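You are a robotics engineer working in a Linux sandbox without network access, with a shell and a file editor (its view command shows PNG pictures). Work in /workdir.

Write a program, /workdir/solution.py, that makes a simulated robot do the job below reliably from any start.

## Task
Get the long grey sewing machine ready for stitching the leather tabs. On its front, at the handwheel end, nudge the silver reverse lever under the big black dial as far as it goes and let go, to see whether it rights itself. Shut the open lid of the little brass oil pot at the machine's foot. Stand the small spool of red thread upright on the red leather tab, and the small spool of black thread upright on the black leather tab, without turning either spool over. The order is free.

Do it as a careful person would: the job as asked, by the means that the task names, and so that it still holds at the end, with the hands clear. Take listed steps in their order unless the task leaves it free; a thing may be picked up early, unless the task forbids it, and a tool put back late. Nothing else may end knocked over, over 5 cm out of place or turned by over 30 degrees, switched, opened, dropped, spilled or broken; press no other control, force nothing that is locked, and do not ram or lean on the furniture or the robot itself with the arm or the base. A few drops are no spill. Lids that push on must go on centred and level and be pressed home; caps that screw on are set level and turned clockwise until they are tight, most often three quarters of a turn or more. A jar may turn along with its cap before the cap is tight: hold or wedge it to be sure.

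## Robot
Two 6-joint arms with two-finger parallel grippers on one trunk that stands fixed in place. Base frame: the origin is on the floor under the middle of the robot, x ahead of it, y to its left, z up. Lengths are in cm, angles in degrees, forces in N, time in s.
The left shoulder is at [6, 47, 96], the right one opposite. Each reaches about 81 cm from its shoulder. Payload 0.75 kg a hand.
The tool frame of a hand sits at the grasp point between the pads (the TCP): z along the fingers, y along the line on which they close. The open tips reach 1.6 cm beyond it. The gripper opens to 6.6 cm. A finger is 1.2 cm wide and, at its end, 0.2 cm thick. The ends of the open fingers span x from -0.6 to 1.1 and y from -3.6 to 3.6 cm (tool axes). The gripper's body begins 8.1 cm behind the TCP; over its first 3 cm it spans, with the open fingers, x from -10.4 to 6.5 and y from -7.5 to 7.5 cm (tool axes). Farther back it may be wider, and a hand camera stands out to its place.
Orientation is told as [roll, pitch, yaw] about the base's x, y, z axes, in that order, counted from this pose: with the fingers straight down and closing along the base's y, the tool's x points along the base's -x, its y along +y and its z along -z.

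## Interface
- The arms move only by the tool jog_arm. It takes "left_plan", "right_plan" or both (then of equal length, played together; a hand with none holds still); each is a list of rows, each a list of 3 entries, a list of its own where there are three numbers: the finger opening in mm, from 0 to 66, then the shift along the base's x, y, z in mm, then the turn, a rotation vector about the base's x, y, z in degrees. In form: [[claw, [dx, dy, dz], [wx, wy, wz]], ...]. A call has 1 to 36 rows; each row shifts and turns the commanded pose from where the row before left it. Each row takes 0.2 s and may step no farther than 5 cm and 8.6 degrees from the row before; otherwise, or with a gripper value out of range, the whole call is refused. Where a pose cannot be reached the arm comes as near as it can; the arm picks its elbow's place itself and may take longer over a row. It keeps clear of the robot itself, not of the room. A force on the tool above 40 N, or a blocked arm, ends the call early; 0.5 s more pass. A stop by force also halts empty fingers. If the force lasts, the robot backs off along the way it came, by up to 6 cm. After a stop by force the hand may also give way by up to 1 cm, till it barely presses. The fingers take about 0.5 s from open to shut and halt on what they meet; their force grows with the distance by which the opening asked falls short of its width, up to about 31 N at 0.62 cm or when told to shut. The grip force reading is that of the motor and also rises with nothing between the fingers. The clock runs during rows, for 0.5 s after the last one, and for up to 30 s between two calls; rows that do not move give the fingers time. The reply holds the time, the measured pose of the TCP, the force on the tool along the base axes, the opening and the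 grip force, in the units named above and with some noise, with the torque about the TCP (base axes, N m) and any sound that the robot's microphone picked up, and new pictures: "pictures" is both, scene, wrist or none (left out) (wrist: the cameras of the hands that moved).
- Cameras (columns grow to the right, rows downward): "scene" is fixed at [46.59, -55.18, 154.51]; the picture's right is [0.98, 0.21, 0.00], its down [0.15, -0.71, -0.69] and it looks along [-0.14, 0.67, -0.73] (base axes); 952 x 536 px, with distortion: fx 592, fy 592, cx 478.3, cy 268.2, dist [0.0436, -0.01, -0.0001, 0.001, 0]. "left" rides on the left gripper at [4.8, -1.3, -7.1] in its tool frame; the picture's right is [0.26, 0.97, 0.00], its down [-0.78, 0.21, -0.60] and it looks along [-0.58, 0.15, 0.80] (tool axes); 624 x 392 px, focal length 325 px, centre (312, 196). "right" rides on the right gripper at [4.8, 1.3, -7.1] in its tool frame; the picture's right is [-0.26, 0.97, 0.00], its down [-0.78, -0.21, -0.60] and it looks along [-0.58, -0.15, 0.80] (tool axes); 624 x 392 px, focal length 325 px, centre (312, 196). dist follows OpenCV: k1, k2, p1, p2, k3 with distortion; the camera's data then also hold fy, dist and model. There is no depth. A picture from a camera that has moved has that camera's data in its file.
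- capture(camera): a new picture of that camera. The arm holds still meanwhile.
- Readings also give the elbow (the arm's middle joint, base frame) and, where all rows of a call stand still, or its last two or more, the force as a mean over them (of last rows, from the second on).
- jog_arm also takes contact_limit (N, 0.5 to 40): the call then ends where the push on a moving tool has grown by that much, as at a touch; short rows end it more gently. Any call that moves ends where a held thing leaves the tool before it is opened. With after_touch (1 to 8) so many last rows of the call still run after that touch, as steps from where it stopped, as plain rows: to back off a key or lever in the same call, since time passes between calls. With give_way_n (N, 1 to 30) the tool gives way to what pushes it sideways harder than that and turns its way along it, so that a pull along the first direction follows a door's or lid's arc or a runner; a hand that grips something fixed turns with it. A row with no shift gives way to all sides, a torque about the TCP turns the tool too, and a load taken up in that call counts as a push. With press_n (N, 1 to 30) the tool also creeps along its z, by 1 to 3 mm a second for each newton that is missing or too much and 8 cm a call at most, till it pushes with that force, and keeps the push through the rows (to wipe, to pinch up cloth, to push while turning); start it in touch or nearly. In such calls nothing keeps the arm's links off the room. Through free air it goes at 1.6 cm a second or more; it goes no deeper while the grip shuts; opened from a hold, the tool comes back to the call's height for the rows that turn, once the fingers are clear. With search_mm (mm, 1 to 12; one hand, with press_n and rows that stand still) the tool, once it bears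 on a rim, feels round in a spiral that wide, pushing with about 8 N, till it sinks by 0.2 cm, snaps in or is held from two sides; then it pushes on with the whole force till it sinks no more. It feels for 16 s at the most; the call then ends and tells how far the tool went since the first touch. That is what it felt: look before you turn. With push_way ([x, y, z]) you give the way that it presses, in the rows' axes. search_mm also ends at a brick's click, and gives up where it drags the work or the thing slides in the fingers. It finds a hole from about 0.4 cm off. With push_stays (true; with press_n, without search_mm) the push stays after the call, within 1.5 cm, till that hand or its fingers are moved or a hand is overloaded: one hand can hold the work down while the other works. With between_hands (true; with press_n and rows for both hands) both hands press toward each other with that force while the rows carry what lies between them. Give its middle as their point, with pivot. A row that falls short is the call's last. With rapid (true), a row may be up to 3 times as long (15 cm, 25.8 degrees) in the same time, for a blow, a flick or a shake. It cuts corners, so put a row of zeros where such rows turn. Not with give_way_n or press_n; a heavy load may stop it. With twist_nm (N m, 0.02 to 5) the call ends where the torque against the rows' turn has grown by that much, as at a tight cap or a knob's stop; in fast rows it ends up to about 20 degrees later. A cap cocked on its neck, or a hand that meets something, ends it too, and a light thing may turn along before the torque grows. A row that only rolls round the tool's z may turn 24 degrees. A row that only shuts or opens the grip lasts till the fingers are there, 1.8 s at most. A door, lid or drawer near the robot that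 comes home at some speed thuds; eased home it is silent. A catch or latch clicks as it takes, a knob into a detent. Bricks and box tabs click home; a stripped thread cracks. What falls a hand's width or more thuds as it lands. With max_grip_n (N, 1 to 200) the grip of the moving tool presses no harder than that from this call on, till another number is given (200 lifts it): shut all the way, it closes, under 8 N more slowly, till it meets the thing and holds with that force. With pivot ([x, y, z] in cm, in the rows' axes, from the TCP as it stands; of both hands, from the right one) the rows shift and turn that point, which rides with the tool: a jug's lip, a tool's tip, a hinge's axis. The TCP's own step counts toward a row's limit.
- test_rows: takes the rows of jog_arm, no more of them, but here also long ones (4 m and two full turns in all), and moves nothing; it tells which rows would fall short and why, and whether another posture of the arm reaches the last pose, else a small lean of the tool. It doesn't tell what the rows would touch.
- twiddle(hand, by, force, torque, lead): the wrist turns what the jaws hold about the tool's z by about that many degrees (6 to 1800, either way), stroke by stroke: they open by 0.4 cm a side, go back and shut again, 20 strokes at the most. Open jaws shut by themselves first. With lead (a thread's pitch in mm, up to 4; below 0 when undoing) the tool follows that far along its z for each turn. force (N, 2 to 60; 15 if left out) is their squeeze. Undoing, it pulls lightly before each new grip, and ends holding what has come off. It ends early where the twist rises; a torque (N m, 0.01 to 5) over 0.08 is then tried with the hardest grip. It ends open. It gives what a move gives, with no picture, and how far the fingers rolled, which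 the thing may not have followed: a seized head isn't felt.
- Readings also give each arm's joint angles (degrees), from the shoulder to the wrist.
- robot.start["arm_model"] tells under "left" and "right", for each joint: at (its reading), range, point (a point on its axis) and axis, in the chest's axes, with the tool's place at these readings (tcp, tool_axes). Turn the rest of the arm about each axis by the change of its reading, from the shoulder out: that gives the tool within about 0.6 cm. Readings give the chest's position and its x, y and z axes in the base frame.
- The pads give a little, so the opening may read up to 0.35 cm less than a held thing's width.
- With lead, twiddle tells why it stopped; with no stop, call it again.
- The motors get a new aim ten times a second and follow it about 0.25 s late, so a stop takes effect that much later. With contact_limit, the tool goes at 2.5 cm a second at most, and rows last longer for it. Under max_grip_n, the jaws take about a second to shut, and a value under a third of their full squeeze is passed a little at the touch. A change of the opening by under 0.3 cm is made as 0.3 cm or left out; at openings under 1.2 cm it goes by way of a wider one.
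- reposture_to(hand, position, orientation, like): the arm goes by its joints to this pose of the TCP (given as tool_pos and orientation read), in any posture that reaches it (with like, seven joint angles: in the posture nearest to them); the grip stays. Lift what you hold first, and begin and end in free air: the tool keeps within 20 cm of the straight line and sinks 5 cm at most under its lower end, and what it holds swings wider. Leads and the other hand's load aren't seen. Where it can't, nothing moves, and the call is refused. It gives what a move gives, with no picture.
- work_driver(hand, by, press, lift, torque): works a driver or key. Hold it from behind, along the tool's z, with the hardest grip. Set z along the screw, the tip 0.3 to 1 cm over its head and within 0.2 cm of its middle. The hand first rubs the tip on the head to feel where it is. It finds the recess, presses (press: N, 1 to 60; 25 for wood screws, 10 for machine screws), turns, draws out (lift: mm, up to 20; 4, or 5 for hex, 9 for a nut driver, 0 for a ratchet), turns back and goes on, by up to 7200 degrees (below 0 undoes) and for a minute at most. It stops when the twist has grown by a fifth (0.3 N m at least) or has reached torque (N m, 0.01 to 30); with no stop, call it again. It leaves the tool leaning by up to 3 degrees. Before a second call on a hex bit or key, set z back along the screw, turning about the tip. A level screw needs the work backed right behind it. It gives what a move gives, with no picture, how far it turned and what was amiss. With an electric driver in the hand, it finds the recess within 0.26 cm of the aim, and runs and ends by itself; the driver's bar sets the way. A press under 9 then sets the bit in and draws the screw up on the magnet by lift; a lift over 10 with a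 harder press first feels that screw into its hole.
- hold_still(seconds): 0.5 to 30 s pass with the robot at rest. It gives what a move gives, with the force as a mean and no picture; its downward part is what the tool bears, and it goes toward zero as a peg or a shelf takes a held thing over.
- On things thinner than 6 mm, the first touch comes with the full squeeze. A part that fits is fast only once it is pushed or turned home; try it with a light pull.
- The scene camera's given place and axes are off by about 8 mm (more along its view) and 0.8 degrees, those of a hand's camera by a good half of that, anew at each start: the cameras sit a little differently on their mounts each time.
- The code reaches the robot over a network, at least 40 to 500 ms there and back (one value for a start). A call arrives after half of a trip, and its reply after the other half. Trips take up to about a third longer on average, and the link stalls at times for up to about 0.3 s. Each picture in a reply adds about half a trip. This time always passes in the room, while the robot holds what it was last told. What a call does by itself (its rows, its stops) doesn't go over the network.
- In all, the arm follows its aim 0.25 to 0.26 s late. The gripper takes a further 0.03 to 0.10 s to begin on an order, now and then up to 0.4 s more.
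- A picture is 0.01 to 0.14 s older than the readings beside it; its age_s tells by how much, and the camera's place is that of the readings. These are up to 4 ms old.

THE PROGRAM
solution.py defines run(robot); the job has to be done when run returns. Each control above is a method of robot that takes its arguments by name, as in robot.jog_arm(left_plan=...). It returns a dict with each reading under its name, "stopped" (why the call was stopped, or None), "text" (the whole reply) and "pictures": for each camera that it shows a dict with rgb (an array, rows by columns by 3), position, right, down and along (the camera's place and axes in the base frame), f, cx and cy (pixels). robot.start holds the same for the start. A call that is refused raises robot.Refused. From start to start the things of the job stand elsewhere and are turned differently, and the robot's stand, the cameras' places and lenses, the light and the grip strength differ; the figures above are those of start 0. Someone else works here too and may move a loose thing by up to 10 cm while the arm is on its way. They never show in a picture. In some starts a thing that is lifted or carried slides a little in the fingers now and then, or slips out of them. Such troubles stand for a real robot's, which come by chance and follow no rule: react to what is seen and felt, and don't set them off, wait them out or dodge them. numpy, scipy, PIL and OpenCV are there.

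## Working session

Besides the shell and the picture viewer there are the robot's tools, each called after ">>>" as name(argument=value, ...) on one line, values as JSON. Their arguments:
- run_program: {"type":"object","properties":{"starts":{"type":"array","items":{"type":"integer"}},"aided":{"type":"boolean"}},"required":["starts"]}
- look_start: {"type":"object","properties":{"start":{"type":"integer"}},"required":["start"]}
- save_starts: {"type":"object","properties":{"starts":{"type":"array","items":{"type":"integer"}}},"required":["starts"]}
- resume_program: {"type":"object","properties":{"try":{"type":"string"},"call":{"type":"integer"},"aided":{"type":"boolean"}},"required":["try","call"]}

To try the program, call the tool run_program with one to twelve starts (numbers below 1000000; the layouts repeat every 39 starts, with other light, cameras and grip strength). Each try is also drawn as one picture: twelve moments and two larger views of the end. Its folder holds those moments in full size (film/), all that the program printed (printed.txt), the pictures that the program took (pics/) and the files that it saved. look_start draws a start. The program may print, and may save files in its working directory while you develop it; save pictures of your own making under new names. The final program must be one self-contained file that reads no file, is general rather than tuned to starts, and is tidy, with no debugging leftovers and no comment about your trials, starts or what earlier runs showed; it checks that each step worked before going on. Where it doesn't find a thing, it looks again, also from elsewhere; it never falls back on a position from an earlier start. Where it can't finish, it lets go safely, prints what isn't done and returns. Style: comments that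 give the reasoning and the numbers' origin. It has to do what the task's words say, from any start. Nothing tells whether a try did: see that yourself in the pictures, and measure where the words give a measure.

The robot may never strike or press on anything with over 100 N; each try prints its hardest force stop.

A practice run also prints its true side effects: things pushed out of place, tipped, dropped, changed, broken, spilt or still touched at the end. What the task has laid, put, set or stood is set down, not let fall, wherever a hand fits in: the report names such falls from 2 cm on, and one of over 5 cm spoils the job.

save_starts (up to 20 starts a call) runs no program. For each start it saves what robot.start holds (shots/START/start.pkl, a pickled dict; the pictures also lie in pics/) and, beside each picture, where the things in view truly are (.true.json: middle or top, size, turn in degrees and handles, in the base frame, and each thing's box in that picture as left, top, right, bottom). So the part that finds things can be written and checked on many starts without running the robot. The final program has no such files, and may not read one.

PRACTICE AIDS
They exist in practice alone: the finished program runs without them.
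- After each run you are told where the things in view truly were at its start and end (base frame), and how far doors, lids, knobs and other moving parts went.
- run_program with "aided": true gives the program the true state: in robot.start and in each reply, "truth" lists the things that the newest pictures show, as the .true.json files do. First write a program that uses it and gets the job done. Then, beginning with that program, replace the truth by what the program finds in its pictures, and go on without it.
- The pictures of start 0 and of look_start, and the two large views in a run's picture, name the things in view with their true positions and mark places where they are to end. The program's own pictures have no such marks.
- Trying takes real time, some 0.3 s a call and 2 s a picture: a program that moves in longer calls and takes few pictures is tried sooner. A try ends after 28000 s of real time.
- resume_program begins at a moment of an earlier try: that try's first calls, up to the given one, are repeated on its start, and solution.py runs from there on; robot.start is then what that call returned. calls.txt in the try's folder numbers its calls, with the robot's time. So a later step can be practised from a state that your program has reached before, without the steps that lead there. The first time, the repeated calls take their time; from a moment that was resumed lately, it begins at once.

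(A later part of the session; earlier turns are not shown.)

```bash
cd /workdir; head -92 runs/005_start0/printed.txt | cut -c1-140 | sed 's/  jog left //'
```

```text
left camera [0.67, -0.49, -0.48] 0.94
t 3.8 tcp [27.7, 34.1, 111.34] lag [0.3, -0.1, -0.34] F [-7.2, 6.1, -8.3] w 6.61   rev=-0.0 oil=110.0
t 4.7 tcp [27.72, 34.08, 111.37] lag [0.28, -0.08, -0.37] F [-6.3, 6.2, -6.7] w 6.61   rev=-0.0 oil=110.0
t 6.8 tcp [30.11, 25.78, 109.9] lag [-0.11, 0.22, 0.1] F [8.6, -8.4, 6.9] w 0.0   rev=-0.0 oil=110.0
t 7.9 tcp [30.1, 25.79, 109.89] lag [-0.1, 0.21, 0.11] F [7.5, -7.0, 6.6] w 0.0   rev=-0.0 oil=110.0
M [1.53, 0.37, 0.44] [-2.46, 0.69, 0.89] [1.0, 0.77] [0.78, 1.0]
t 10.5 tcp [42.5, 19.14, 97.42] lag [0.33, -0.13, 0.02] F [-9.8, 9.2, 0.1] w 6.59   rev=-0.0 oil=110.0
t 11.5 tcp [42.54, 19.14, 97.44] lag [0.29, -0.13, 0.0] F [-9.5, 8.5, 0.1] w 6.59   rev=-0.0 oil=110.0
M [0.72, -0.54, 0.73] [0.3, -0.6, 1.37] [0.73, 1.0] [0.79, 0.81]
t 12.9 tcp [44.65, 16.33, 95.68] lag [0.37, -0.23, 0.05] F [-9.8, 9.7, -0.5] w 6.59   rev=-0.0 oil=110.0
t 13.8 tcp [44.67, 16.3, 95.71] lag [0.35, -0.2, 0.02] F [-8.9, 9.5, -0.1] w 6.59   rev=-0.0 oil=110.0
M [0.32, -0.6, 0.67] [-0.31, -0.07, -0.34] [0.75, 1.0] [0.67, 0.92]
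t 15.9 tcp [50.38, 18.34, 91.97] lag [0.48, -0.21, 0.03] F [-10.4, 7.6, 2.8] w 6.59   rev=-0.0 oil=110.0
t 17.2 tcp [50.86, 17.97, 92.0] lag [0.49, -0.06, 0.03] F [-11.7, 8.1, 0.5] w 6.59   rev=-0.0 oil=110.0
t 18.1 tcp [50.95, 18.06, 92.01] lag [0.4, 0.01, 0.03] F [-7.8, 5.4, 1.5] w 6.59   rev=-0.0 oil=110.0
t 19.1 tcp [50.99, 18.11, 92.01] lag [0.28, 0.02, 0.02] F [-2.5, 1.0, 2.7] w 6.59   rev=-0.0 oil=110.0
t 20.0 tcp [50.98, 18.12, 91.98] lag [0.16, 0.03, 0.04] F [4.9, -4.2, 3.3] w 6.59   rev=-0.0 oil=110.0
t 21.0 tcp [50.98, 18.15, 91.96] lag [0.05, 0.0, 0.08] F [4.4, -4.1, 2.5] w 6.59   rev=-0.0 oil=110.0
t 21.9 tcp [50.97, 18.2, 91.92] lag [0.06, -0.05, 0.12] F [3.8, -3.0, 1.5] w 6.59   rev=-0.0 oil=110.0
M [-0.09, -0.72, 0.35] [-0.08, 0.33, -0.33] [0.38, 1.0] [0.67, 0.75]
t 23.3 tcp [50.91, 18.27, 91.85] lag [0.12, -0.12, 0.19] F [2.1, 0.2, 0.4] w 0.0   rev=-0.0 oil=110.0
t 24.7 tcp [51.27, 18.03, 90.6] lag [0.19, -0.02, -0.43] F [0.3, -1.2, 6.4] w 0.0   rev=-0.0 oil=110.0
t 26.0 tcp [51.33, 17.96, 90.11] lag [0.31, 0.02, -0.36] F [-2.5, 0.2, 6.0] w 0.0   rev=-0.0 oil=110.0
t 27.0 tcp [51.48, 18.08, 90.1] lag [0.29, -0.05, -0.29] F [-4.2, 1.6, 3.7] w 0.0   rev=-0.0 oil=110.0
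t 27.9 tcp [51.46, 18.08, 90.01] lag [0.28, -0.12, -0.12] F [-7.5, 5.9, 2.6] w 0.0   rev=-0.0 oil=110.0
t 28.9 tcp [51.43, 18.07, 89.97] lag [0.31, -0.18, 0.08] F [-6.6, 8.0, 1.9] w 0.0   rev=-0.0 oil=110.0
t 29.9 tcp [51.35, 18.05, 89.97] lag [0.41, -0.23, 0.29] F [-10.2, 9.2, 1.0] w 0.0   rev=-0.0 oil=110.0
t 30.8 tcp [51.37, 18.03, 89.98] lag [0.39, -0.21, 0.28] F [-8.5, 8.0, 0.9] w 0.0   rev=-0.0 oil=110.0
t 32.1 tcp [51.53, 18.01, 89.99] lag [0.23, -0.19, -0.23] F [-3.2, 3.0, 5.2] w 0.0   rev=-0.0 oil=110.0
tip [-0.81, 11.89, 6.27]
t 33.4 tcp [51.59, 17.94, 89.51] lag [0.17, -0.12, -0.25] F [-2.6, 2.6, 5.5] w 0.0   rev=-0.0 oil=110.0
tip [-0.75, 11.82, 5.79]
t 34.6 tcp [51.72, 17.85, 89.44] lag [0.04, -0.03, -0.68] F [1.2, -1.0, 7.4] w 0.0   rev=0.8 oil=110.0
tip [-0.61, 11.72, 5.73]
t 35.8 tcp [51.74, 17.82, 89.04] lag [0.02, 0.0, -0.78] F [0.7, -0.5, 8.4] w 0.0   rev=4.7 oil=110.0
tip [-0.59, 11.69, 5.33]
t 37.2 tcp [51.77, 17.78, 88.57] lag [-0.01, 0.04, -0.81] F [1.3, -1.7, 7.8] w 0.0   rev=9.1 oil=110.0
tip [-0.55, 11.65, 4.86]
t 38.4 tcp [51.82, 17.77, 88.15] lag [-0.06, 0.05, -0.89] F [0.6, -1.3, 8.2] w 0.0   rev=13.2 oil=110.0
tip [-0.5, 11.64, 4.44]
t 39.7 tcp [51.88, 17.76, 87.8] lag [-0.12, 0.06, -1.04] F [0.8, -1.2, 10.1] w 0.0   rev=16.9 oil=110.0
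tip [-0.44, 11.63, 4.1]
t 41.0 tcp [51.92, 17.74, 87.51] lag [-0.16, 0.08, -1.25] F [2.3, -2.0, 9.4] w 0.0   rev=19.8 oil=110.0
tip [-0.39, 11.61, 3.81]
t 42.2 tcp [51.95, 17.74, 87.25] lag [-0.19, 0.08, -1.49] F [-0.9, -0.3, 11.8] w 0.0   rev=22.0 oil=110.0
tip [-0.36, 11.6, 3.56]
t 43.4 tcp [51.97, 17.72, 87.24] lag [-0.21, 0.1, -1.98] F [-8.0, 4.0, 18.3] w 0.0   rev=22.0 oil=110.0
tip [-0.33, 11.58, 3.55]
t 44.7 tcp [52.0, 17.66, 87.26] lag [-0.24, 0.16, -2.5] F [-15.6, 6.9, 23.6] w 0.0   rev=22.0 oil=110.0
tip [-0.29, 11.52, 3.58]
t 47.9 tcp [50.17, 18.23, 89.93] lag [0.29, -0.22, 1.74] F [8.1, -5.3, -7.9] w 0.0   rev=-0.0 oil=110.0
t 48.9 tcp [50.17, 18.22, 89.95] lag [0.29, -0.21, 1.72] F [7.7, -6.8, -8.4] w 0.0   rev=-0.0 oil=110.0
t 50.9 tcp [48.0, 12.79, 93.54] lag [0.36, -0.44, 1.18] F [-3.9, 6.5, -4.7] w 0.0   rev=-0.0 oil=110.0
t 51.9 tcp [48.06, 12.69, 93.68] lag [0.3, -0.34, 1.04] F [-5.5, 6.6, -4.0] w 0.0   rev=-0.0 oil=110.0
t 53.8 tcp [51.61, 12.58, 93.8] lag [0.45, -0.23, 0.22] F [-11.9, 9.6, 0.9] w 0.0   rev=-0.0 oil=110.0
t 54.9 tcp [52.07, 12.23, 94.14] lag [0.43, -0.12, 0.11] F [-12.3, 11.8, -1.2] w 0.0   rev=-0.0 oil=110.0
t 55.8 tcp [52.18, 12.29, 94.11] lag [0.31, -0.06, 0.02] F [-3.7, 2.0, 3.7] w 0.0   rev=-0.0 oil=110.0
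t 56.8 tcp [52.22, 12.3, 94.04] lag [0.14, -0.01, 0.01] F [2.8, -3.1, 3.9] w 0.0   rev=-0.0 oil=110.0
t 57.7 tcp [52.12, 12.41, 93.9] lag [0.08, -0.07, 0.13] F [4.0, -4.5, 4.5] w 0.0   rev=-0.0 oil=110.0
t 58.7 tcp [52.1, 12.44, 93.79] lag [0.03, -0.17, 0.37] F [-0.5, 1.5, 1.5] w 0.0   rev=-0.0 oil=110.0
t 59.6 tcp [52.09, 12.43, 93.78] lag [0.04, -0.16, 0.38] F [0.0, 0.9, 1.0] w 0.0   rev=-0.0 oil=110.0
t 61.5 tcp [51.79, 10.78, 93.77] lag [0.27, -0.38, 0.18] F [-11.7, 14.4, 1.0] w 0.0   rev=-0.0 oil=109.6
tip 115 [-0.56, 4.66, 10.05]
t 62.9 tcp [51.84, 9.8, 94.05] lag [0.22, -0.4, 0.21] F [-12.1, 14.3, -0.6] w 0.0   rev=-0.0 oil=97.4
tip 100 [-0.5, 3.69, 10.33]
t 64.4 tcp [51.84, 8.74, 94.09] lag [0.22, -0.38, 0.22] F [-11.9, 14.2, -0.4] w 0.0   rev=-0.0 oil=84.5
tip 85 [-0.5, 2.62, 10.37]
t 65.8 tcp [51.85, 7.7, 93.88] lag [0.21, -0.36, 0.2] F [-11.7, 15.2, -0.5] w 0.0   rev=-0.0 oil=69.7
tip 70 [-0.49, 1.59, 10.16]
t 67.3 tcp [51.81, 6.75, 93.34] lag [0.25, -0.34, 0.26] F [-11.6, 15.9, 0.4] w 0.0   rev=-0.0 oil=50.5
tip 55 [-0.54, 0.64, 9.61]
t 68.7 tcp [51.8, 5.92, 92.54] lag [0.26, -0.28, 0.36] F [-9.8, 14.8, -0.1] w 0.0   rev=-0.0 oil=30.5
tip 40 [-0.55, -0.19, 8.81]
t 70.2 tcp [51.83, 5.48, 91.61] lag [0.23, -0.4, 0.4] F [-10.5, 14.2, 1.7] w 0.0   rev=-0.0 oil=12.5
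tip 25 [-0.52, -0.62, 7.88]
t 71.6 tcp [51.83, 5.16, 90.89] lag [0.23, -0.39, 0.13] F [-12.0, 15.0, 2.8] w 0.0   rev=-0.0 oil=-0.0
tip 10 [-0.52, -0.95, 7.17]
t 72.8 tcp [51.96, 4.94, 90.87] lag [0.1, -0.23, -0.55] F [-7.8, 10.4, 8.0] w 0.0   rev=-0.0 oil=-0.0
tip 0 [-0.37, -1.18, 7.16]
t 74.1 tcp [52.11, 4.76, 90.85] lag [-0.05, -0.05, -1.22] F [-2.9, 1.4, 11.3] w 0.0   rev=-0.0 oil=-0.0
tip -10 [-0.21, -1.37, 7.15]
t 75.3 tcp [52.24, 4.62, 90.87] lag [-0.18, 0.09, -1.91] F [-1.7, -0.1, 15.6] w 0.0   rev=-0.0 oil=-0.0
tip -20 [-0.06, -1.53, 7.18]
time_s: 75.3
left_tool_pos: [52.24, 4.62, 90.87]
left_orientation: [3.9, -46.0, -18.7]
left_wrist_force: [-1.7, -0.1, 15.6]
left_torque: [0.21, 0.19, 0.25]
left_gripper_width: 0.0
left_finger_force: 24.1
left_joint angles: [50.5, 37.4, 0.0, 75.2, -46.0, 37.3, 63.5]
left_elbow: [20.61, 29.3, 116.2]
```

```bash
cd /workdir; ls dev runs; cat dev/p1_vision.py
```

```text
dev:
base.py
camerr.py
e1.py
e2.py
geo.py
geo1.pkl
geo1.py
geo2.py
geo3.py
geo4.py
mont.py
p0_debug.py
p1_vision.py
p2_hand.py
tab.py
tv.py
zoom.py

runs:
003_start0
004_start0
005_start0
"""Ready the sewing machine: try the reverse lever, shut the oil pot, stand the spools on their tabs.

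Lengths are in cm and angles in degrees, in the base frame unless said otherwise.

The hands lie some degrees and millimetres from where the motors say, so nothing is reached
for blindly. Each thing is found by fitting its outline in a hand camera's picture; its known
size gives its distance, and the look is repeated from closer by, where the error no longer tells.
"""
import itertools
from collections import namedtuple

import cv2
import numpy as np
from scipy.ndimage import map_coordinates
from scipy.spatial.transform import Rotation

X, Y, UP = np.eye(3)
DEBUG = []


# ---------------------------------------------------------------------------------------------
# Shapes
# ---------------------------------------------------------------------------------------------

def turn(vector):
    """The rotation matrix of a rotation vector in degrees."""
    return Rotation.from_rotvec(vector, degrees=True).as_matrix()


def turn_between(old, new):
    """The rotation vector, in degrees, that takes the axes `old` to `new`."""
    return Rotation.from_matrix(new @ old.T).as_rotvec(degrees=True)


def unit(vectors):
    return vectors / np.maximum(np.linalg.norm(vectors, axis=-1, keepdims=True), 1e-9)


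def ring(middle, axis, radius, count=36):
    """Points on a circle about `axis`."""
    first = unit(np.cross(axis, [0.36, 0.48, 0.8]))
    second = np.cross(unit(axis), first)
    angles = np.linspace(0, 2 * np.pi, count, endpoint=False)[:, None]
    return middle + radius * (np.cos(angles) * first + np.sin(angles) * second)


def cylinder(one_end, other_end, radius):
    axis = other_end - one_end
    return np.vstack([ring(one_end, axis, radius), ring(other_end, axis, radius)])


def grid(*values):
    return np.array(list(itertools.product(*values)), float)


# A convex body, given by points, that shows higher (sign 1) or lower (sign -1) than its
# surroundings in one layer of a picture. In a list of parts, the earlier ones hide the later.
Part = namedtuple("Part", "points layer sign")

# The sizes below were measured in close pictures; they are the things' own, not places.
# The machine's are told from the table top under the middle of the oil pot. The robot faces the
# machine's front squarely, so x runs into that front and y from the handwheel to the needle.
POT_RADIUS, POT_FOOT, POT_RIM = 2.24, 0.25, 6.5
LID_HINGE = np.array([0.0, 2.56, 6.6])       # the hinge runs along x
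LID_OPEN = 110.0
DIAL_FACE = np.array([0.6, 10.86, 10.5])
DIAL_RADIUS, DIAL_DEPTH = 2.68, 1.8
LEVER_PIVOT = np.array([4.7, 11.86, 5.0])    # the lever turns about y, its paddle going down
PADDLE = grid([-2.1, 0.1], [9.96, 13.76], [5.1, 5.45])
LEVER_SWING = 22.0
SPOOL_RADIUS, SPOOL_HEIGHT = 1.4, 4.3
THREAD_RADIUS, THREAD_LOW, THREAD_HIGH = 1.24, 0.75, 3.9
BORE_RADIUS = 0.29
TAB_LENGTH, TAB_WIDTH, TAB_THICKNESS = 11.0, 6.0, 0.3
FULL_OPEN = 6.6

# A finger, in tool axes, as cross-sections: z, then its span in x, then its span outward
# from the pad. The tip lies 1.6 beyond the TCP, a little to the camera's side of it.
FINGER = [(1.6, (-0.15, 0.85), (0.03, 0.18)),
          (-1.0, (-1.04, 1.36), (0.26, 1.37)),
          (-5.0, (-2.7, 2.3), (0.2, 3.5))]


def finger(side, opening, sections=FINGER):
    """The corners of one finger (side 1 or -1), in tool axes."""
    return np.vstack([grid(span, side * (opening / 2 + np.array(out)), [z])
                      for z, span, out in sections])


def machine_parts(origin):
    return [Part(origin + cylinder(POT_FOOT * UP, POT_RIM * UP, POT_RADIUS), "brass", 1),
            Part(origin + cylinder(DIAL_FACE, DIAL_FACE + DIAL_DEPTH * X, DIAL_RADIUS), "light", -1)]


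def spool_parts(foot, axis=UP):
    """Bore, upper flange, thread and lower flange. Red thread is dark in green light, too."""
    def at(height):
        return foot + height * axis
    return [Part(ring(at(SPOOL_HEIGHT), axis, BORE_RADIUS), "light", -1),
            Part(cylinder(at(THREAD_HIGH), at(SPOOL_HEIGHT), SPOOL_RADIUS), "light", 1),
            Part(cylinder(at(THREAD_LOW), at(THREAD_HIGH), THREAD_RADIUS), "light", -1),
            Part(cylinder(foot, at(0.4), SPOOL_RADIUS), "light", 1)]


def tab_parts(colour, middle, yaw):
    """The tab as a rectangle with corners rounded by 0.8, its length along `yaw`."""
    corner = 0.8
    shape = np.vstack([ring(point, UP, corner, 16) for point in grid(
        np.array([-1, 1]) * (TAB_LENGTH / 2 - corner), np.array([-1, 1]) * (TAB_WIDTH / 2 - corner), [0])])
    points = middle + shape @ turn(yaw * UP).T
    return [Part(points, "red", 1) if colour == "red" else Part(points, "light", -1)]


# ---------------------------------------------------------------------------------------------
# Pictures, and fitting outlines in them
# ---------------------------------------------------------------------------------------------

class Picture:
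    """A hand camera's picture, with the camera at `eye` and its right, down, along in `axes`."""

    def __init__(self, data, eye, axes, pivot):
        self.eye, self.axes, self.pivot = eye, axes, pivot
        self.focal = data["f"]
        self.centre = np.array([data["cx"], data["cy"]]) - 0.5
        rgb = cv2.GaussianBlur(data["rgb"].astype(np.float32), (0, 0), 0.7)
        # Table and machine are near white: the palest sixth of the picture gives exposure and cast.
        palest = rgb.min(axis=2)
        rgb = rgb / rgb[palest >= np.percentile(palest, 84)].mean(axis=0)
        red, green, blue = np.moveaxis(np.log(rgb + 0.06), 2, 0)   # 0.06 damps grain in the dark
        self.layers = {
            "light": rgb[..., 1],
            "shade": green,
            "red": red - green,
            # Brass has green over blue like the yellow table leaf, but red over green as well.
            "brass": green - blue + 1.5 * np.minimum(red - green, 0.25),
        }
        self.hidden = np.zeros(palest.shape, np.uint8)

    def project(self, points, lean=None):
        """Pixels of points; `lean` turns the camera about the TCP by that rotation vector."""
        if lean is not None:
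            points = self.pivot + (points - self.pivot) @ turn(lean)
        local = (points - self.eye) @ self.axes.T
        return local[..., :2] / np.maximum(local[..., 2:], 0.5) * self.focal + self.centre

    def hide(self, points):
        """Leave out what a convex body covers, with a rim for blur and small errors."""
        hull = cv2.convexHull(np.round(self.project(points)).astype(np.int32))
        cv2.fillConvexPoly(self.hidden, hull, 1)
        cv2.polylines(self.hidden, [hull], True, 1, 9)

    def shows(self, pixels):
        height, width = self.hidden.shape
        column, row = np.moveaxis(np.round(pixels).astype(int), -1, 0)
        inside = (column >= 2) & (column < width - 2) & (row >= 2) & (row < height - 2)
        return inside & (self.hidden[row.clip(0, height - 1), column.clip(0, width - 1)] == 0)

    def read(self, layer, pixels):
        return map_coordinates(self.layers[layer], [pixels[..., 1], pixels[..., 0]],
                               order=1, mode="nearest")

    def probe(self, layer, points, lean=None):
        """The layer's values where these points show, masked where they don't."""
        pixels = self.project(points, lean)
        return np.ma.array(self.read(layer, pixels), mask=~self.shows(pixels))

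    def rays(self, chosen, step):
        """Directions through every step-th pixel that is chosen and not hidden."""
        row, column = np.nonzero((chosen & (self.hidden == 0))[::step, ::step])
        flat = (np.c_[column, row] * step - self.centre) / self.focal
        return unit(np.c_[flat, np.ones(len(flat))] @ self.axes)

    def on_level(self, chosen, step, height, farthest):
        """Where those rays meet the level plane at `height`, up to a distance."""
        rays = self.rays(chosen, step)
        length = (height - self.eye[2]) / np.minimum(rays[:, 2], -1e-6)
        return (self.eye + length[:, None] * rays)[(length > 0) & (length < farthest)]


def trace(picture, parts, lean):
    """Samples along the parts' visible outlines, each tied to a point between two corners.

    Gives the corners' indices (into all the parts' points), the share of the way between them,
    the outward normals and the part's number; and for each part the share of it that shows.
    """
    rows, in_view, hulls, offset = [], [], [], 0
    for number, part in enumerate(parts):
        pixels = picture.project(part.points, lean)
        first = cv2.convexHull(pixels.astype(np.float32), returnPoints=False)[:, 0]
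        second = np.roll(first, -1)
        edges = pixels[second] - pixels[first]
        lengths = np.linalg.norm(edges, axis=1)
        normals = unit(edges[:, ::-1] * [1, -1])
        count = int(np.clip(lengths.sum() / 3, 8, 64))
        along = (np.arange(count) + 0.5) / count * lengths.sum()
        edge = np.searchsorted(np.cumsum(lengths), along)
        share = 1 - (np.cumsum(lengths)[edge] - along) / np.maximum(lengths[edge], 1e-9)
        samples = pixels[first[edge]] + share[:, None] * edges[edge]
        free = np.ones(count, bool)
        for corners, outward in hulls:
            free &= ((samples[:, None] - corners) * outward).sum(axis=2).max(axis=1) > 1.5
        keep = free & picture.shows(samples)
        in_view.append(keep.sum() / max(free.sum(), 1))
        rows.append((offset + first[edge][keep], offset + second[edge][keep], share[keep, None],
                     normals[edge][keep], np.full(keep.sum(), number)))
        hulls.append((pixels[first], normals))
        offset += len(part.points)
    return [np.concatenate(column) for column in zip(*rows)], np.array(in_view)


def nearest_edges(picture, part, pixels, normals, reach):
    """For each sample, how far along its normal the part's edge lies, and how strong it is."""
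    steps = np.arange(-reach - 1, reach + 1.01, 0.5)
    values = part.sign * picture.read(part.layer, pixels[:, None] + steps[:, None] * normals[:, None])
    drop, steps = values[:, :-4] - values[:, 4:], steps[2:-2]
    best = (drop * np.exp(-0.7 * (steps / reach) ** 2)).argmax(axis=1).clip(1, len(steps) - 2)
    before, peak, after = (drop[np.arange(len(best)), best + k] for k in (-1, 0, 1))
    bend = np.minimum(before - 2 * peak + after, -1e-6)
    return steps[best] + 0.5 * np.clip(0.5 * (before - after) / bend, -1, 1), peak


# values: the shape's numbers; lean: the hand's turn beyond what was assumed; in_view and
# matched: for each part, the share of its outline that shows, and of that, that lies on an edge.
Fit = namedtuple("Fit", "values lean in_view matched")


def fit_outlines(picture, shape, guess, spread, lean_spread, reach):
    """Adjust the numbers of `shape(values)` till its parts' outlines lie on the picture's edges.

    `spread` is how far each number may be expected to be off, `lean_spread` the same for the
    hand's direction, and `reach` (cm) how far from the outlines edges are sought at first.
    """
    prior = np.r_[np.zeros(3), guess]
    spread = np.r_[np.full(3, lean_spread), spread]
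    state = prior.copy()
    distance = np.linalg.norm(shape(guess)[0].points.mean(axis=0) - picture.eye)
    for shrink in (1, 0.8, 0.6, 0.45, 0.3, 0.2, 0.1, 0):
        window = max(3.0, shrink * reach * picture.focal / distance)
        parts = shape(state[3:])
        (first, second, share, normals, owner), in_view = trace(picture, parts, state[:3])

        def pixels_at(trial):
            points = np.vstack([part.points for part in shape(trial[3:])])
            return picture.project(points[first] * (1 - share) + points[second] * share, trial[:3])

        pixels = pixels_at(state)
        offset, strength = np.zeros((2, len(owner)))
        for number, part in enumerate(parts):
            own = owner == number
            offset[own], strength[own] = nearest_edges(picture, part, pixels[own], normals[own], window)
        slopes = np.stack([((pixels_at(state + step) - pixels) * normals).sum(axis=1) / 1e-3
                           for step in 1e-3 * np.eye(len(state))], axis=1)
        change = np.zeros(len(state))
        for _ in range(4):
            # Faint and far-off edges count little. Neighbours err alike, hence 2 px a sample.
            miss = offset - slopes @ change
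            weight = np.clip(strength / 0.15, 0, 1) / (1 + (3 * miss / window) ** 2) / 2.0 ** 2
            change = np.linalg.solve(slopes.T @ (weight[:, None] * slopes) + np.diag(spread ** -2.0),
                                     slopes.T @ (weight * offset) - (state - prior) / spread ** 2)
        state = state + change
    good = (np.abs(offset - slopes @ change) < 1.5) & (strength > 0.03)
    matched = [good[owner == number].sum() / max((owner == number).sum(), 1) for number in range(len(parts))]
    return Fit(state[3:], state[:3], in_view, np.array(matched))


def best_apart(places, scores, least, apart, count):
    """Indices of the best-scoring places, no two of them closer than `apart`."""
    scores, chosen = np.ma.filled(scores, -np.inf).copy(), []
    while len(chosen) < count and len(scores) and scores.max() > least:
        chosen.append(scores.argmax())
        scores[np.linalg.norm(places - places[chosen[-1]], axis=1) < apart] = -np.inf
    return chosen


# ---------------------------------------------------------------------------------------------
# Finding the things: a few probes score every likely place, then the outlines confirm the best
# ---------------------------------------------------------------------------------------------

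def find_camera_shift(picture):
    """How far the camera sits from its given place on the hand, judged by the open fingertips.

    The picture is in tool axes. Gives the shift and the share of the tips' outlines matched.
    """
    def shape(shift):
        return [Part(finger(side, FULL_OPEN, FINGER[:2]) - shift, "light", -1) for side in (1, -1)]

    (first, second, share, normals, _), _ = trace(picture, shape(np.zeros(3)), None)
    points = np.vstack([part.points for part in shape(np.zeros(3))])
    real = np.maximum(points[first, 2], points[second, 2]) > 0   # not the cut across the finger
    samples = (points[first] * (1 - share) + points[second] * share)[real][::2]
    normals = normals[real][::2]
    shifts = grid(*[np.arange(-1.4, 1.41, 0.1)] * 3)             # the mount errs by 0.35 each way
    pixels = picture.project(samples - shifts[:, None])
    contrast = picture.read("shade", pixels + 3 * normals) - picture.read("shade", pixels - 3 * normals)
    best = shifts[contrast.clip(-0.5, 0.5).mean(axis=1).argmax()]
    for side in (1, -1):
        picture.hide(finger(side, FULL_OPEN, FINGER[1:]) - best)
    fit = fit_outlines(picture, shape, best, np.full(3, 0.5), 0.01, 0.15)
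    return fit.values, fit.matched.min()


def fit_machine(picture, guess, spread, lean_spread, reach):
    fit = fit_outlines(picture, machine_parts, guess, np.full(3, spread), lean_spread, reach)
    return fit if fit.in_view.min() > 0.45 and fit.matched.min() > 0.55 else None


def find_machine(picture, lean_spread):
    """The fit of the brass pot with the black dial beside it, or None."""
    rays = picture.rays(picture.layers["brass"] > 0.75, 3)
    if not len(rays):
        return None
    rays = rays[::1 + len(rays) // 1500]
    middles = (picture.eye + np.geomspace(11, 75, 36)[:, None, None] * rays).reshape(-1, 3)
    origins = middles - 3.4 * UP
    across = unit(np.cross(UP, middles - picture.eye))[:, None]
    inner, outer = (middles[:, None] + offsets[:, :1] * across + offsets[:, 1:] * UP for offsets in
                    (grid([-1.6, 0, 1.6], [-3, -1, 1]), grid([-3.2, 3.2], [-1, 1])))
    pot = picture.probe("brass", inner).clip(0, 0.9).mean(axis=1) - picture.probe("brass", outer).mean(axis=1)
    face = picture.probe("shade", origins[:, None] + ring(DIAL_FACE, X, 1.4, 6))
    wall = picture.probe("shade", origins[:, None] + ring(DIAL_FACE + X, X, 4.0, 8))
    dial = (wall.mean(axis=1) - face.mean(axis=1) - wall.std(axis=1) / 2).clip(-1, 1.2)
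    for index in best_apart(origins, pot + dial, 0.7, 2.0, 5):
        fit = fit_machine(picture, origins[index], 3.0, lean_spread, 1.5)
        if fit:
            return fit
    return None


def spool_scores(picture, feet):
    """How much each place looks like a standing spool: dark thread between white flanges."""
    toward = unit((picture.eye - feet) * [1, 1, 0])
    across = np.cross(UP, toward)

    def shade(offsets):
        offsets = np.array(offsets)
        return picture.probe("shade", feet[:, None] + offsets[:, :1] * toward[:, None]
                             + offsets[:, 1:2] * across[:, None] + offsets[:, 2:] * UP)

    thread = shade([(out, side, height) for out, side in ((1.24, 0), (0.9, 0.85), (0.9, -0.85))
                    for height in (1.5, 2.5)]).max(axis=1)
    top = shade(ring(SPOOL_HEIGHT * UP, UP, 0.9, 6)).min(axis=1)
    foot = shade([(1.35, 0.35, 0.3), (1.35, -0.35, 0.3)]).mean(axis=1)
    sides = shade([(0, 1.9, 2.0), (0, -1.9, 2.0)]).min(axis=1)
    bore = shade([(0, 0, SPOOL_HEIGHT)])[:, 0]
    extras = sum(np.ma.filled(gain.clip(-0.6, 0.6), 0.0) for gain in (foot - thread, sides - thread, top - bore))
    return (top - thread).clip(-1, 0.9) + 0.5 * extras


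def thread_colour(picture, foot, lean):
    """'red' or 'black' by the side of the thread that faces the camera; None if it is neither."""
    toward = unit((picture.eye - foot) * [1, 1, 0])
    points = np.array([foot + THREAD_RADIUS * turn(angle * UP) @ toward + height * UP
                       for angle in (-40, 0, 40) for height in (1.5, 2.0, 2.5)])
    red, brass, light = (np.ma.median(picture.probe(layer, points, lean)) for layer in ("red", "brass", "light"))
    if red is np.ma.masked:
        return None
    return "red" if red > 0.3 else "black" if red < 0.15 and brass < 0.4 and light < 0.55 else None


def find_spools(picture, table, lean_spread):
    """The feet of the standing spools in the picture, by colour."""
    found = {}
    # Any dark pixel may be the thread's near side, half way up.
    sides = picture.on_level(picture.layers["light"] < 0.6, 2, table + 2.0, 65)
    feet = sides - 2.0 * UP - THREAD_RADIUS * unit((picture.eye - sides) * [1, 1, 0])
    for index in best_apart(feet, spool_scores(picture, feet), 0.9, 2.0, 6):
        fit = fit_outlines(picture, spool_parts, feet[index], [2, 2, 0.8], lean_spread, 0.6)
        if fit.in_view[1:3].min() > 0.6 and fit.matched[1] > 0.3 and fit.matched.mean() > 0.55:
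            colour = thread_colour(picture, fit.values, fit.lean)
            DEBUG.append((colour, fit.matched, fit.in_view, spool_scores(picture, feet[index:index + 1])))
            if colour:
                found.setdefault(colour, fit.values)
    return found


Tab = namedtuple("Tab", "middle yaw")   # the middle of its upper face; the way its length runs


def fit_tab(picture, colour, guess, lean_spread, least_in_view):
    fit = fit_outlines(picture, lambda values: tab_parts(colour, values[:3], values[3]),
                       np.r_[guess.middle, guess.yaw], [2, 2, 0.6, 15], lean_spread, 1.2)
    if fit.in_view[0] < least_in_view or fit.matched[0] < 0.6:
        return None
    # Its face must have the colour and be even, which tells it from the bundle of black cords.
    tab = Tab(fit.values[:3], fit.values[3])
    face = tab.middle + grid(np.linspace(-4.6, 4.6, 24), np.linspace(-2.2, 2.2, 12), [0]) @ turn(tab.yaw * UP).T
    red, shade = (picture.probe(layer, face, fit.lean).compressed() for layer in ("red", "shade"))
    if len(red) < 20:
        return None
    grain = np.median(np.abs(np.diff(shade)))
    DEBUG.append((colour, np.median(red), np.median(shade), grain, fit.matched[0], fit.in_view[0]))
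    coloured = np.median(red) > 0.25 if colour == "red" else -0.1 < np.median(red) < 0.2 and np.median(shade) < -0.4
    return tab if coloured and grain < 0.05 else None


def find_tab(picture, colour, table, lean_spread):
    """The leather tab of this colour, or None."""
    layer, sign = ("red", 1) if colour == "red" else ("shade", -1)
    likely = picture.layers["red"] > 0.25
    if colour == "black":
        likely = (picture.layers["light"] < 0.6) & (picture.layers["red"] < 0.2)
    middles = picture.on_level(likely, 5, table + TAB_THICKNESS, 55)
    places = np.array([np.r_[middle, yaw] for middle in middles[::1 + len(middles) // 3000]
                       for yaw in range(0, 180, 15)]).reshape(-1, 4)
    if not len(places):
        return None
    axes = np.transpose(turn(places[:, 3:] * UP), (0, 2, 1))
    # Probes lie about 0.8 within and without the tab's edge. Leather is even; the cords are not.
    inner = grid([-4.6, -2.3, 0, 2.3, 4.6], [-2.1, 0, 2.1], [0])
    outer = np.vstack([grid([-4.5, -1.5, 1.5, 4.5], [-3.9, 3.9], [0]), grid([-6.4, 6.4], [-2, 0, 2], [0])])
    within, without = (sign * picture.probe(layer, places[:, None, :3] + offsets @ axes)
                       for offsets in (inner, outer))
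    contrast = (np.ma.median(within, axis=1)[:, None] - without).clip(-0.3, 0.6)
    scores = contrast.sum(axis=1) / len(outer) - np.abs(within - within.mean(axis=1)[:, None]).mean(axis=1)
    for index in best_apart(places[:, :3], scores, 0.12, 3.0, 4):
        tab = fit_tab(picture, colour, Tab(places[index, :3], places[index, 3]), lean_spread, 0.7)
        if tab:
            return tab
    return None
```

```bash
cd /workdir; cat dev/p0_debug.py dev/p2_hand.py dev/e2.py; cat dev/tv.py dev/zoom.py dev/mont.py
```

```text
import pickle
LOG, PICS = [], []
def dbg(*a):
    print(*[np.round(x, 2).tolist() if isinstance(x, (np.ndarray, float)) else x for x in a])
def truth_line(rep):
    return " ".join(f"{x['name'][:3]}={x['now']}" for x in rep.get("truth", []) if x["name"] in ("reverse lever", "oil reservoir lid"))
def dump():
    pickle.dump(([(s, {k: v for k, v in r.items() if k != "pictures"}) for s, r in LOG], PICS), open("log.pkl", "wb"))


# ---------------------------------------------------------------------------------------------
# The hands
# ---------------------------------------------------------------------------------------------

FINGERS_DOWN = np.diag([-1.0, 1.0, -1.0])
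TIPS = np.array([0.35, 0.0, 1.6])   # the middle of the shut fingertips, in tool axes


class Trouble(Exception):
    """A step cannot go on; the text says why."""


def pointing(yaw, tilt):
    """Tool axes with the fingers tilted from straight down toward `yaw`, closing level."""
    return turn(yaw * UP) @ turn(-tilt * Y) @ FINGERS_DOWN


class Hand:
    """One arm with its camera. Axes given to it and taken from it are the hand's true ones."""

    def __init__(self, robot, side):
        self.robot, self.side = robot, side
        self.lean = np.eye(3)           # from the axes that the motors tell to the true ones
        self.lean_spread = 3.0          # how well that is known: 2 to 6 degrees to begin with
        self.camera_shift, self.camera_match = np.zeros(3), 0.0
        self.palest = None
        self.opening = FULL_OPEN
        self.note(robot.start)
        self.aim, self.aim_axes = self.tcp, self.told_axes
        self.picture_in(robot.start)

    def note(self, reply):
        LOG.append((self.side, reply))
        self.reply = reply
        self.tcp = np.array(reply[self.side + "_tool_pos"], float)
        angles = reply[self.side + "_orientation"]
        self.told_axes = Rotation.from_euler("xyz", angles, degrees=True).as_matrix() @ FINGERS_DOWN
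        self.width = reply[self.side + "_gripper_width"]
        self.force = np.array(reply[self.side + "_wrist_force"], float)

    @property
    def axes(self):
        return self.told_axes @ self.lean

    def picture_in(self, reply):
        data = reply["pictures"][self.side]
        eye = self.told_axes.T @ (data["position"] - self.tcp)
        view = np.array([data["right"], data["down"], data["along"]]) @ self.told_axes
        if self.camera_match < 0.85 and self.width > FULL_OPEN - 0.1:
            # The fingers stay dark while the ground behind them changes, so the palest value
            # that each pixel has had shows them best.
            self.palest = data["rgb"] if self.palest is None else np.maximum(self.palest, data["rgb"])
            shift, match = find_camera_shift(Picture(dict(data, rgb=self.palest), eye, view, np.zeros(3)))
            if match > self.camera_match:
                self.camera_shift, self.camera_match = shift, match
            dbg(self.side, "camera", shift, match)
        picture = Picture(data, self.tcp + self.axes @ (eye + self.camera_shift), view @ self.axes.T, self.tcp)
        for side in (1, -1):
            picture.hide(self.tcp + finger(side, self.width) @ self.axes.T)
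        PICS.append((self.side, reply, self.camera_shift, self.lean))
        return picture

    def look(self):
        self.play(self.rest_rows(1), pictures="wrist")
        return self.picture_in(self.reply)

    def learn_lean(self, fit):
        self.lean = self.told_axes.T @ turn(fit.lean) @ self.axes
        self.lean_spread = 1.5

    def play(self, rows, **options):
        """Run rows, 36 to a call. Gives the reason if a call was cut short, else None."""
        for first in range(0, len(rows), 36):
            self.note(self.robot.jog_arm(**{self.side + "_plan": rows[first:first + 36]}, **options))
            dbg("  jog", self.side, "t", self.reply["time_s"], "tcp", self.tcp, "lag", self.aim - self.tcp, "F", self.force, "w", self.width, self.reply["stopped"] or "", self.reply.get("sound", ""), truth_line(self.reply))
            if self.reply["stopped"]:
                self.aim, self.aim_axes = self.tcp, self.told_axes
                return self.reply["stopped"]
        return None

    def rows_to(self, position, axes=None, step=3.0):
        """Rows for a straight move of the commanded pose, `step` cm and 7 degrees at most each."""
        told = self.aim_axes if axes is None else axes @ self.lean.T
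        shift, rotation = position - self.aim, turn_between(self.aim_axes, told)
        count = int(max(1, np.ceil(np.linalg.norm(shift) / step), np.ceil(np.linalg.norm(rotation) / 7)))
        self.aim, self.aim_axes = np.array(position, float), told
        return [[10 * self.opening, (10 * shift / count).tolist(), (rotation / count).tolist()]] * count

    def rest_rows(self, count):
        return [[10 * self.opening, [0, 0, 0], [0, 0, 0]]] * count

    def go(self, position, axes=None, step=3.0, within=None):
        """Move there. The soft joints stop short, so with `within` the miss is worked off."""
        stop = self.play(self.rows_to(position, axes, step) + self.rest_rows(1))
        for _ in range(5):
            miss = position - self.tcp
            if stop or within is None or np.linalg.norm(miss) < within:
                break
            stop = self.play(self.rows_to(self.aim + miss.clip(-0.8, 0.8), step=0.4))
        if stop:
            raise Trouble(f"the {self.side} hand was stopped on its way ({stop})")

    def grip(self, opening, **options):
        self.opening = opening
        self.play(self.rest_rows(1), **options)

def run(robot):
    L=Hand(robot,'left')
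    tr=np.array([x for x in robot.start['truth'] if x['name']=='reverse lever'][0]['pivot'])-[4.7,8.36,5]
    try:
        L.go(np.array([28,34,111.]),pointing(-30,10));L.look()
        L.opening=0
        L.go(np.array([30,26,110.]),pointing(-25,38))
        f=find_machine(L.look(),3);L.learn_lean(f);o=f.values;dbg('M',o-tr,f.lean,f.in_view,f.matched)
        L.opening=FULL_OPEN
        A=pointing(-15,45)
        for off in ([-12,12,15],[-9,10,13]):
            L.go(o+off,A)
            f=fit_machine(L.look(),o,1.5,2,1.2);L.learn_lean(f);o=f.values;dbg('M',o-tr,f.lean,f.in_view,f.matched)
        spot=np.array([-.9,11.86,5.45])
        L.go(o+spot+[-1,0,2.5]-A@TIPS,A,step=1.5,within=.1)
        pic=L.look();f=fit_outlines(pic,machine_parts,o,[.7]*3,.7,.8);dbg('M',f.values-tr,f.lean,f.in_view,f.matched);o=f.values
        L.grip(0)
        L.go(o+spot+[0,0,1]-A@TIPS,A,step=1,within=.1);L.look()
        for i in range(11):
            L.play(L.rows_to(L.aim-.5*UP,step=.25),pictures='wrist');dbg('tip',L.tcp+L.axes@TIPS-o)
            if i%3==1:L.picture_in(L.reply)
        L.go(o+spot+[-1,0,2.5]-A@TIPS,A,step=.7);L.look()
        L.go(o+[-4,6.2,11]-A@TIPS,A,step=1.5);L.look()
        L.go(o+[-.3,6.2,10.3]-A@TIPS,A,step=1,within=.15);L.look()
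        for a in (115,100,85,70,55,40,25,10,0,-10,-20):
            r=4.0;t=np.radians(a)
            p=o+LID_HINGE+[-.3,-r*np.cos(t) if a>0 else -r,r*np.sin(t)]
            L.play(L.rows_to(p-A@TIPS,step=.4),pictures='wrist');dbg('tip',a,L.tcp+L.axes@TIPS-o)
            if a in(85,40,0):L.picture_in(L.reply)
        print(L.reply['text'])
        L.go(L.tcp+[-3,0,4],step=1);L.opening=FULL_OPEN
        L.go(o+[-9,10,13],A);L.look()
    finally: dump()
import sys,pickle,json,time
sys.path.insert(0,'dev')
from p1_vision import *
from zoom import side,Image
R0=np.diag([-1.,1,-1])
def pose(rep,sd): return np.array(rep[sd+'_tool_pos']),Rotation.from_euler('xyz',rep[sd+'_orientation'],degrees=True).as_matrix()@R0
def toolpic(rep,sd):
    c=rep['pictures'][sd];p,R=pose(rep,sd)
    return Picture(c,R.T@(c['position']-p),np.array([c['right'],c['down'],c['along']])@R,np.zeros(3))
def basepic(rep,sd,shift,lean=np.zeros(3)):
    c=rep['pictures'][sd];p,R=pose(rep,sd);D=turn(R@lean)
    pic=Picture(c,p+D@(c['position']-p+R@shift),np.array([c['right'],c['down'],c['along']])@D.T,p)
    for s in(1,-1): pic.hide(p+finger(s,rep[sd+'_gripper_width'])@(D@R).T)
    return pic
def draw(im,pic,parts,lean=None,col=(0,255,0)):
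    for pt in parts:
        uv=pic.project(pt.points,lean);cv2.polylines(im,[cv2.convexHull((uv*16).astype('i4'))],True,col,1,cv2.LINE_AA,4)
def canvas(rep,sd,pic):
    im=rep['pictures'][sd]['rgb'].copy();cs,_=cv2.findContours(pic.hidden,cv2.RETR_LIST,cv2.CHAIN_APPROX_NONE);cv2.drawContours(im,cs,-1,(0,120,255),1);return im
if __name__=='__main__':
  ims=[]
  for s in range(26):
    d=pickle.load(open(f'shots/{s}/start.pkl','rb'))
    for sd in('left','right'):
        t0=time.time()
        sh,q=find_camera_shift(toolpic(d,sd));pic=basepic(d,sd,sh);im=canvas(d,sd,pic)
        T=json.load(open(f'shots/{s}/pics/000_{sd}.true.json'))['things']
        o=f'{s} {sd[0]} {sh.round(2)} {q:.2f}'
        m=find_machine(pic,3)
        if m:
            tr=[x for x in json.load(open(f'shots/{s}/pics/000_scene.true.json'))['things'] if x['name']=='reverse lever'][0]['pivot']
            o+=' M';draw(im,pic,machine_parts(m.values),m.lean)
        sp=find_spools(pic,82,3)
        o+=f" spools {sum(x['name']=='thread spool' and 'box' in x for x in T)}:"+','.join(sp)
        for k,v in sp.items(): draw(im,pic,spool_parts(v)[1:3])
        o+=f" tabs {sum(x['name']=='leather tab' and 'box' in x for x in T)}:"
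        for k in('red','black'):
            t=find_tab(pic,k,82,3)
            if t: o+=k+' ';draw(im,pic,tab_parts(k,*t))
        print(o,' | '.join((d_[0] or '-')[0]+str(np.round(d_[1:],2) if len(d_)>4 else np.r_[d_[1],d_[3]].round(1)) for d_ in DEBUG));DEBUG.clear();ims.append(Image.fromarray(im))
  pickle.dump(ims,open('/tmp/ims.pkl','wb'))
import sys,numpy as np
from PIL import Image,ImageDraw
def zoom(f,box,k,grid=20,gamma=0.7):
    im=(Image.open(f) if isinstance(f,str) else Image.fromarray(f)).convert('RGB').crop(box)
    a=(np.array(im)/255.)**gamma*255
    im=Image.fromarray(a.astype('uint8')).resize((im.width*k,im.height*k),Image.BICUBIC)
    d=ImageDraw.Draw(im)
    if grid:
      for x in range((box[0]//grid+1)*grid,box[2],grid):
        d.text(((x-box[0]+.5)*k-8,0),str(x),fill=(255,255,0))
        for y in range((box[1]//grid+1)*grid,box[3],grid):
            X,Y=(x-box[0]+.5)*k,(y-box[1]+.5)*k; d.ellipse((X-1,Y-1,X+1,Y+1),fill=(0,255,0))
      for y in range((box[1]//grid+1)*grid,box[3],grid): d.text((0,(y-box[1]+.5)*k-5),str(y),fill=(255,255,0))
    return im
def side(ims,out='view/z.png',cols=None):
    cols=cols or len(ims)
    w=max(i.width for i in ims);h=max(i.height for i in ims)
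    o=Image.new('RGB',(w*cols,h*((len(ims)+cols-1)//cols)))
    for n,i in enumerate(ims): o.paste(i,((n%cols)*w,(n//cols)*h))
    o.save(out)
import sys
from PIL import Image,ImageDraw
def mont(files,out='view/z.png',cols=3,w=624,h=392):
    n=len(files);rows=(n+cols-1)//cols
    im=Image.new('RGB',(w*min(cols,n),h*rows))
    for i,f in enumerate(files):
        x=(Image.open(f) if isinstance(f,str) else Image.fromarray(f)).convert('RGB').resize((w,h),Image.BICUBIC)
        if isinstance(f,str): ImageDraw.Draw(x).text((3,3),f[-40:],fill=(255,255,0))
        im.paste(x,((i%cols)*w,(i//cols)*h))
    im.save(out)
if __name__=='__main__': mont(sys.argv[1:])
```

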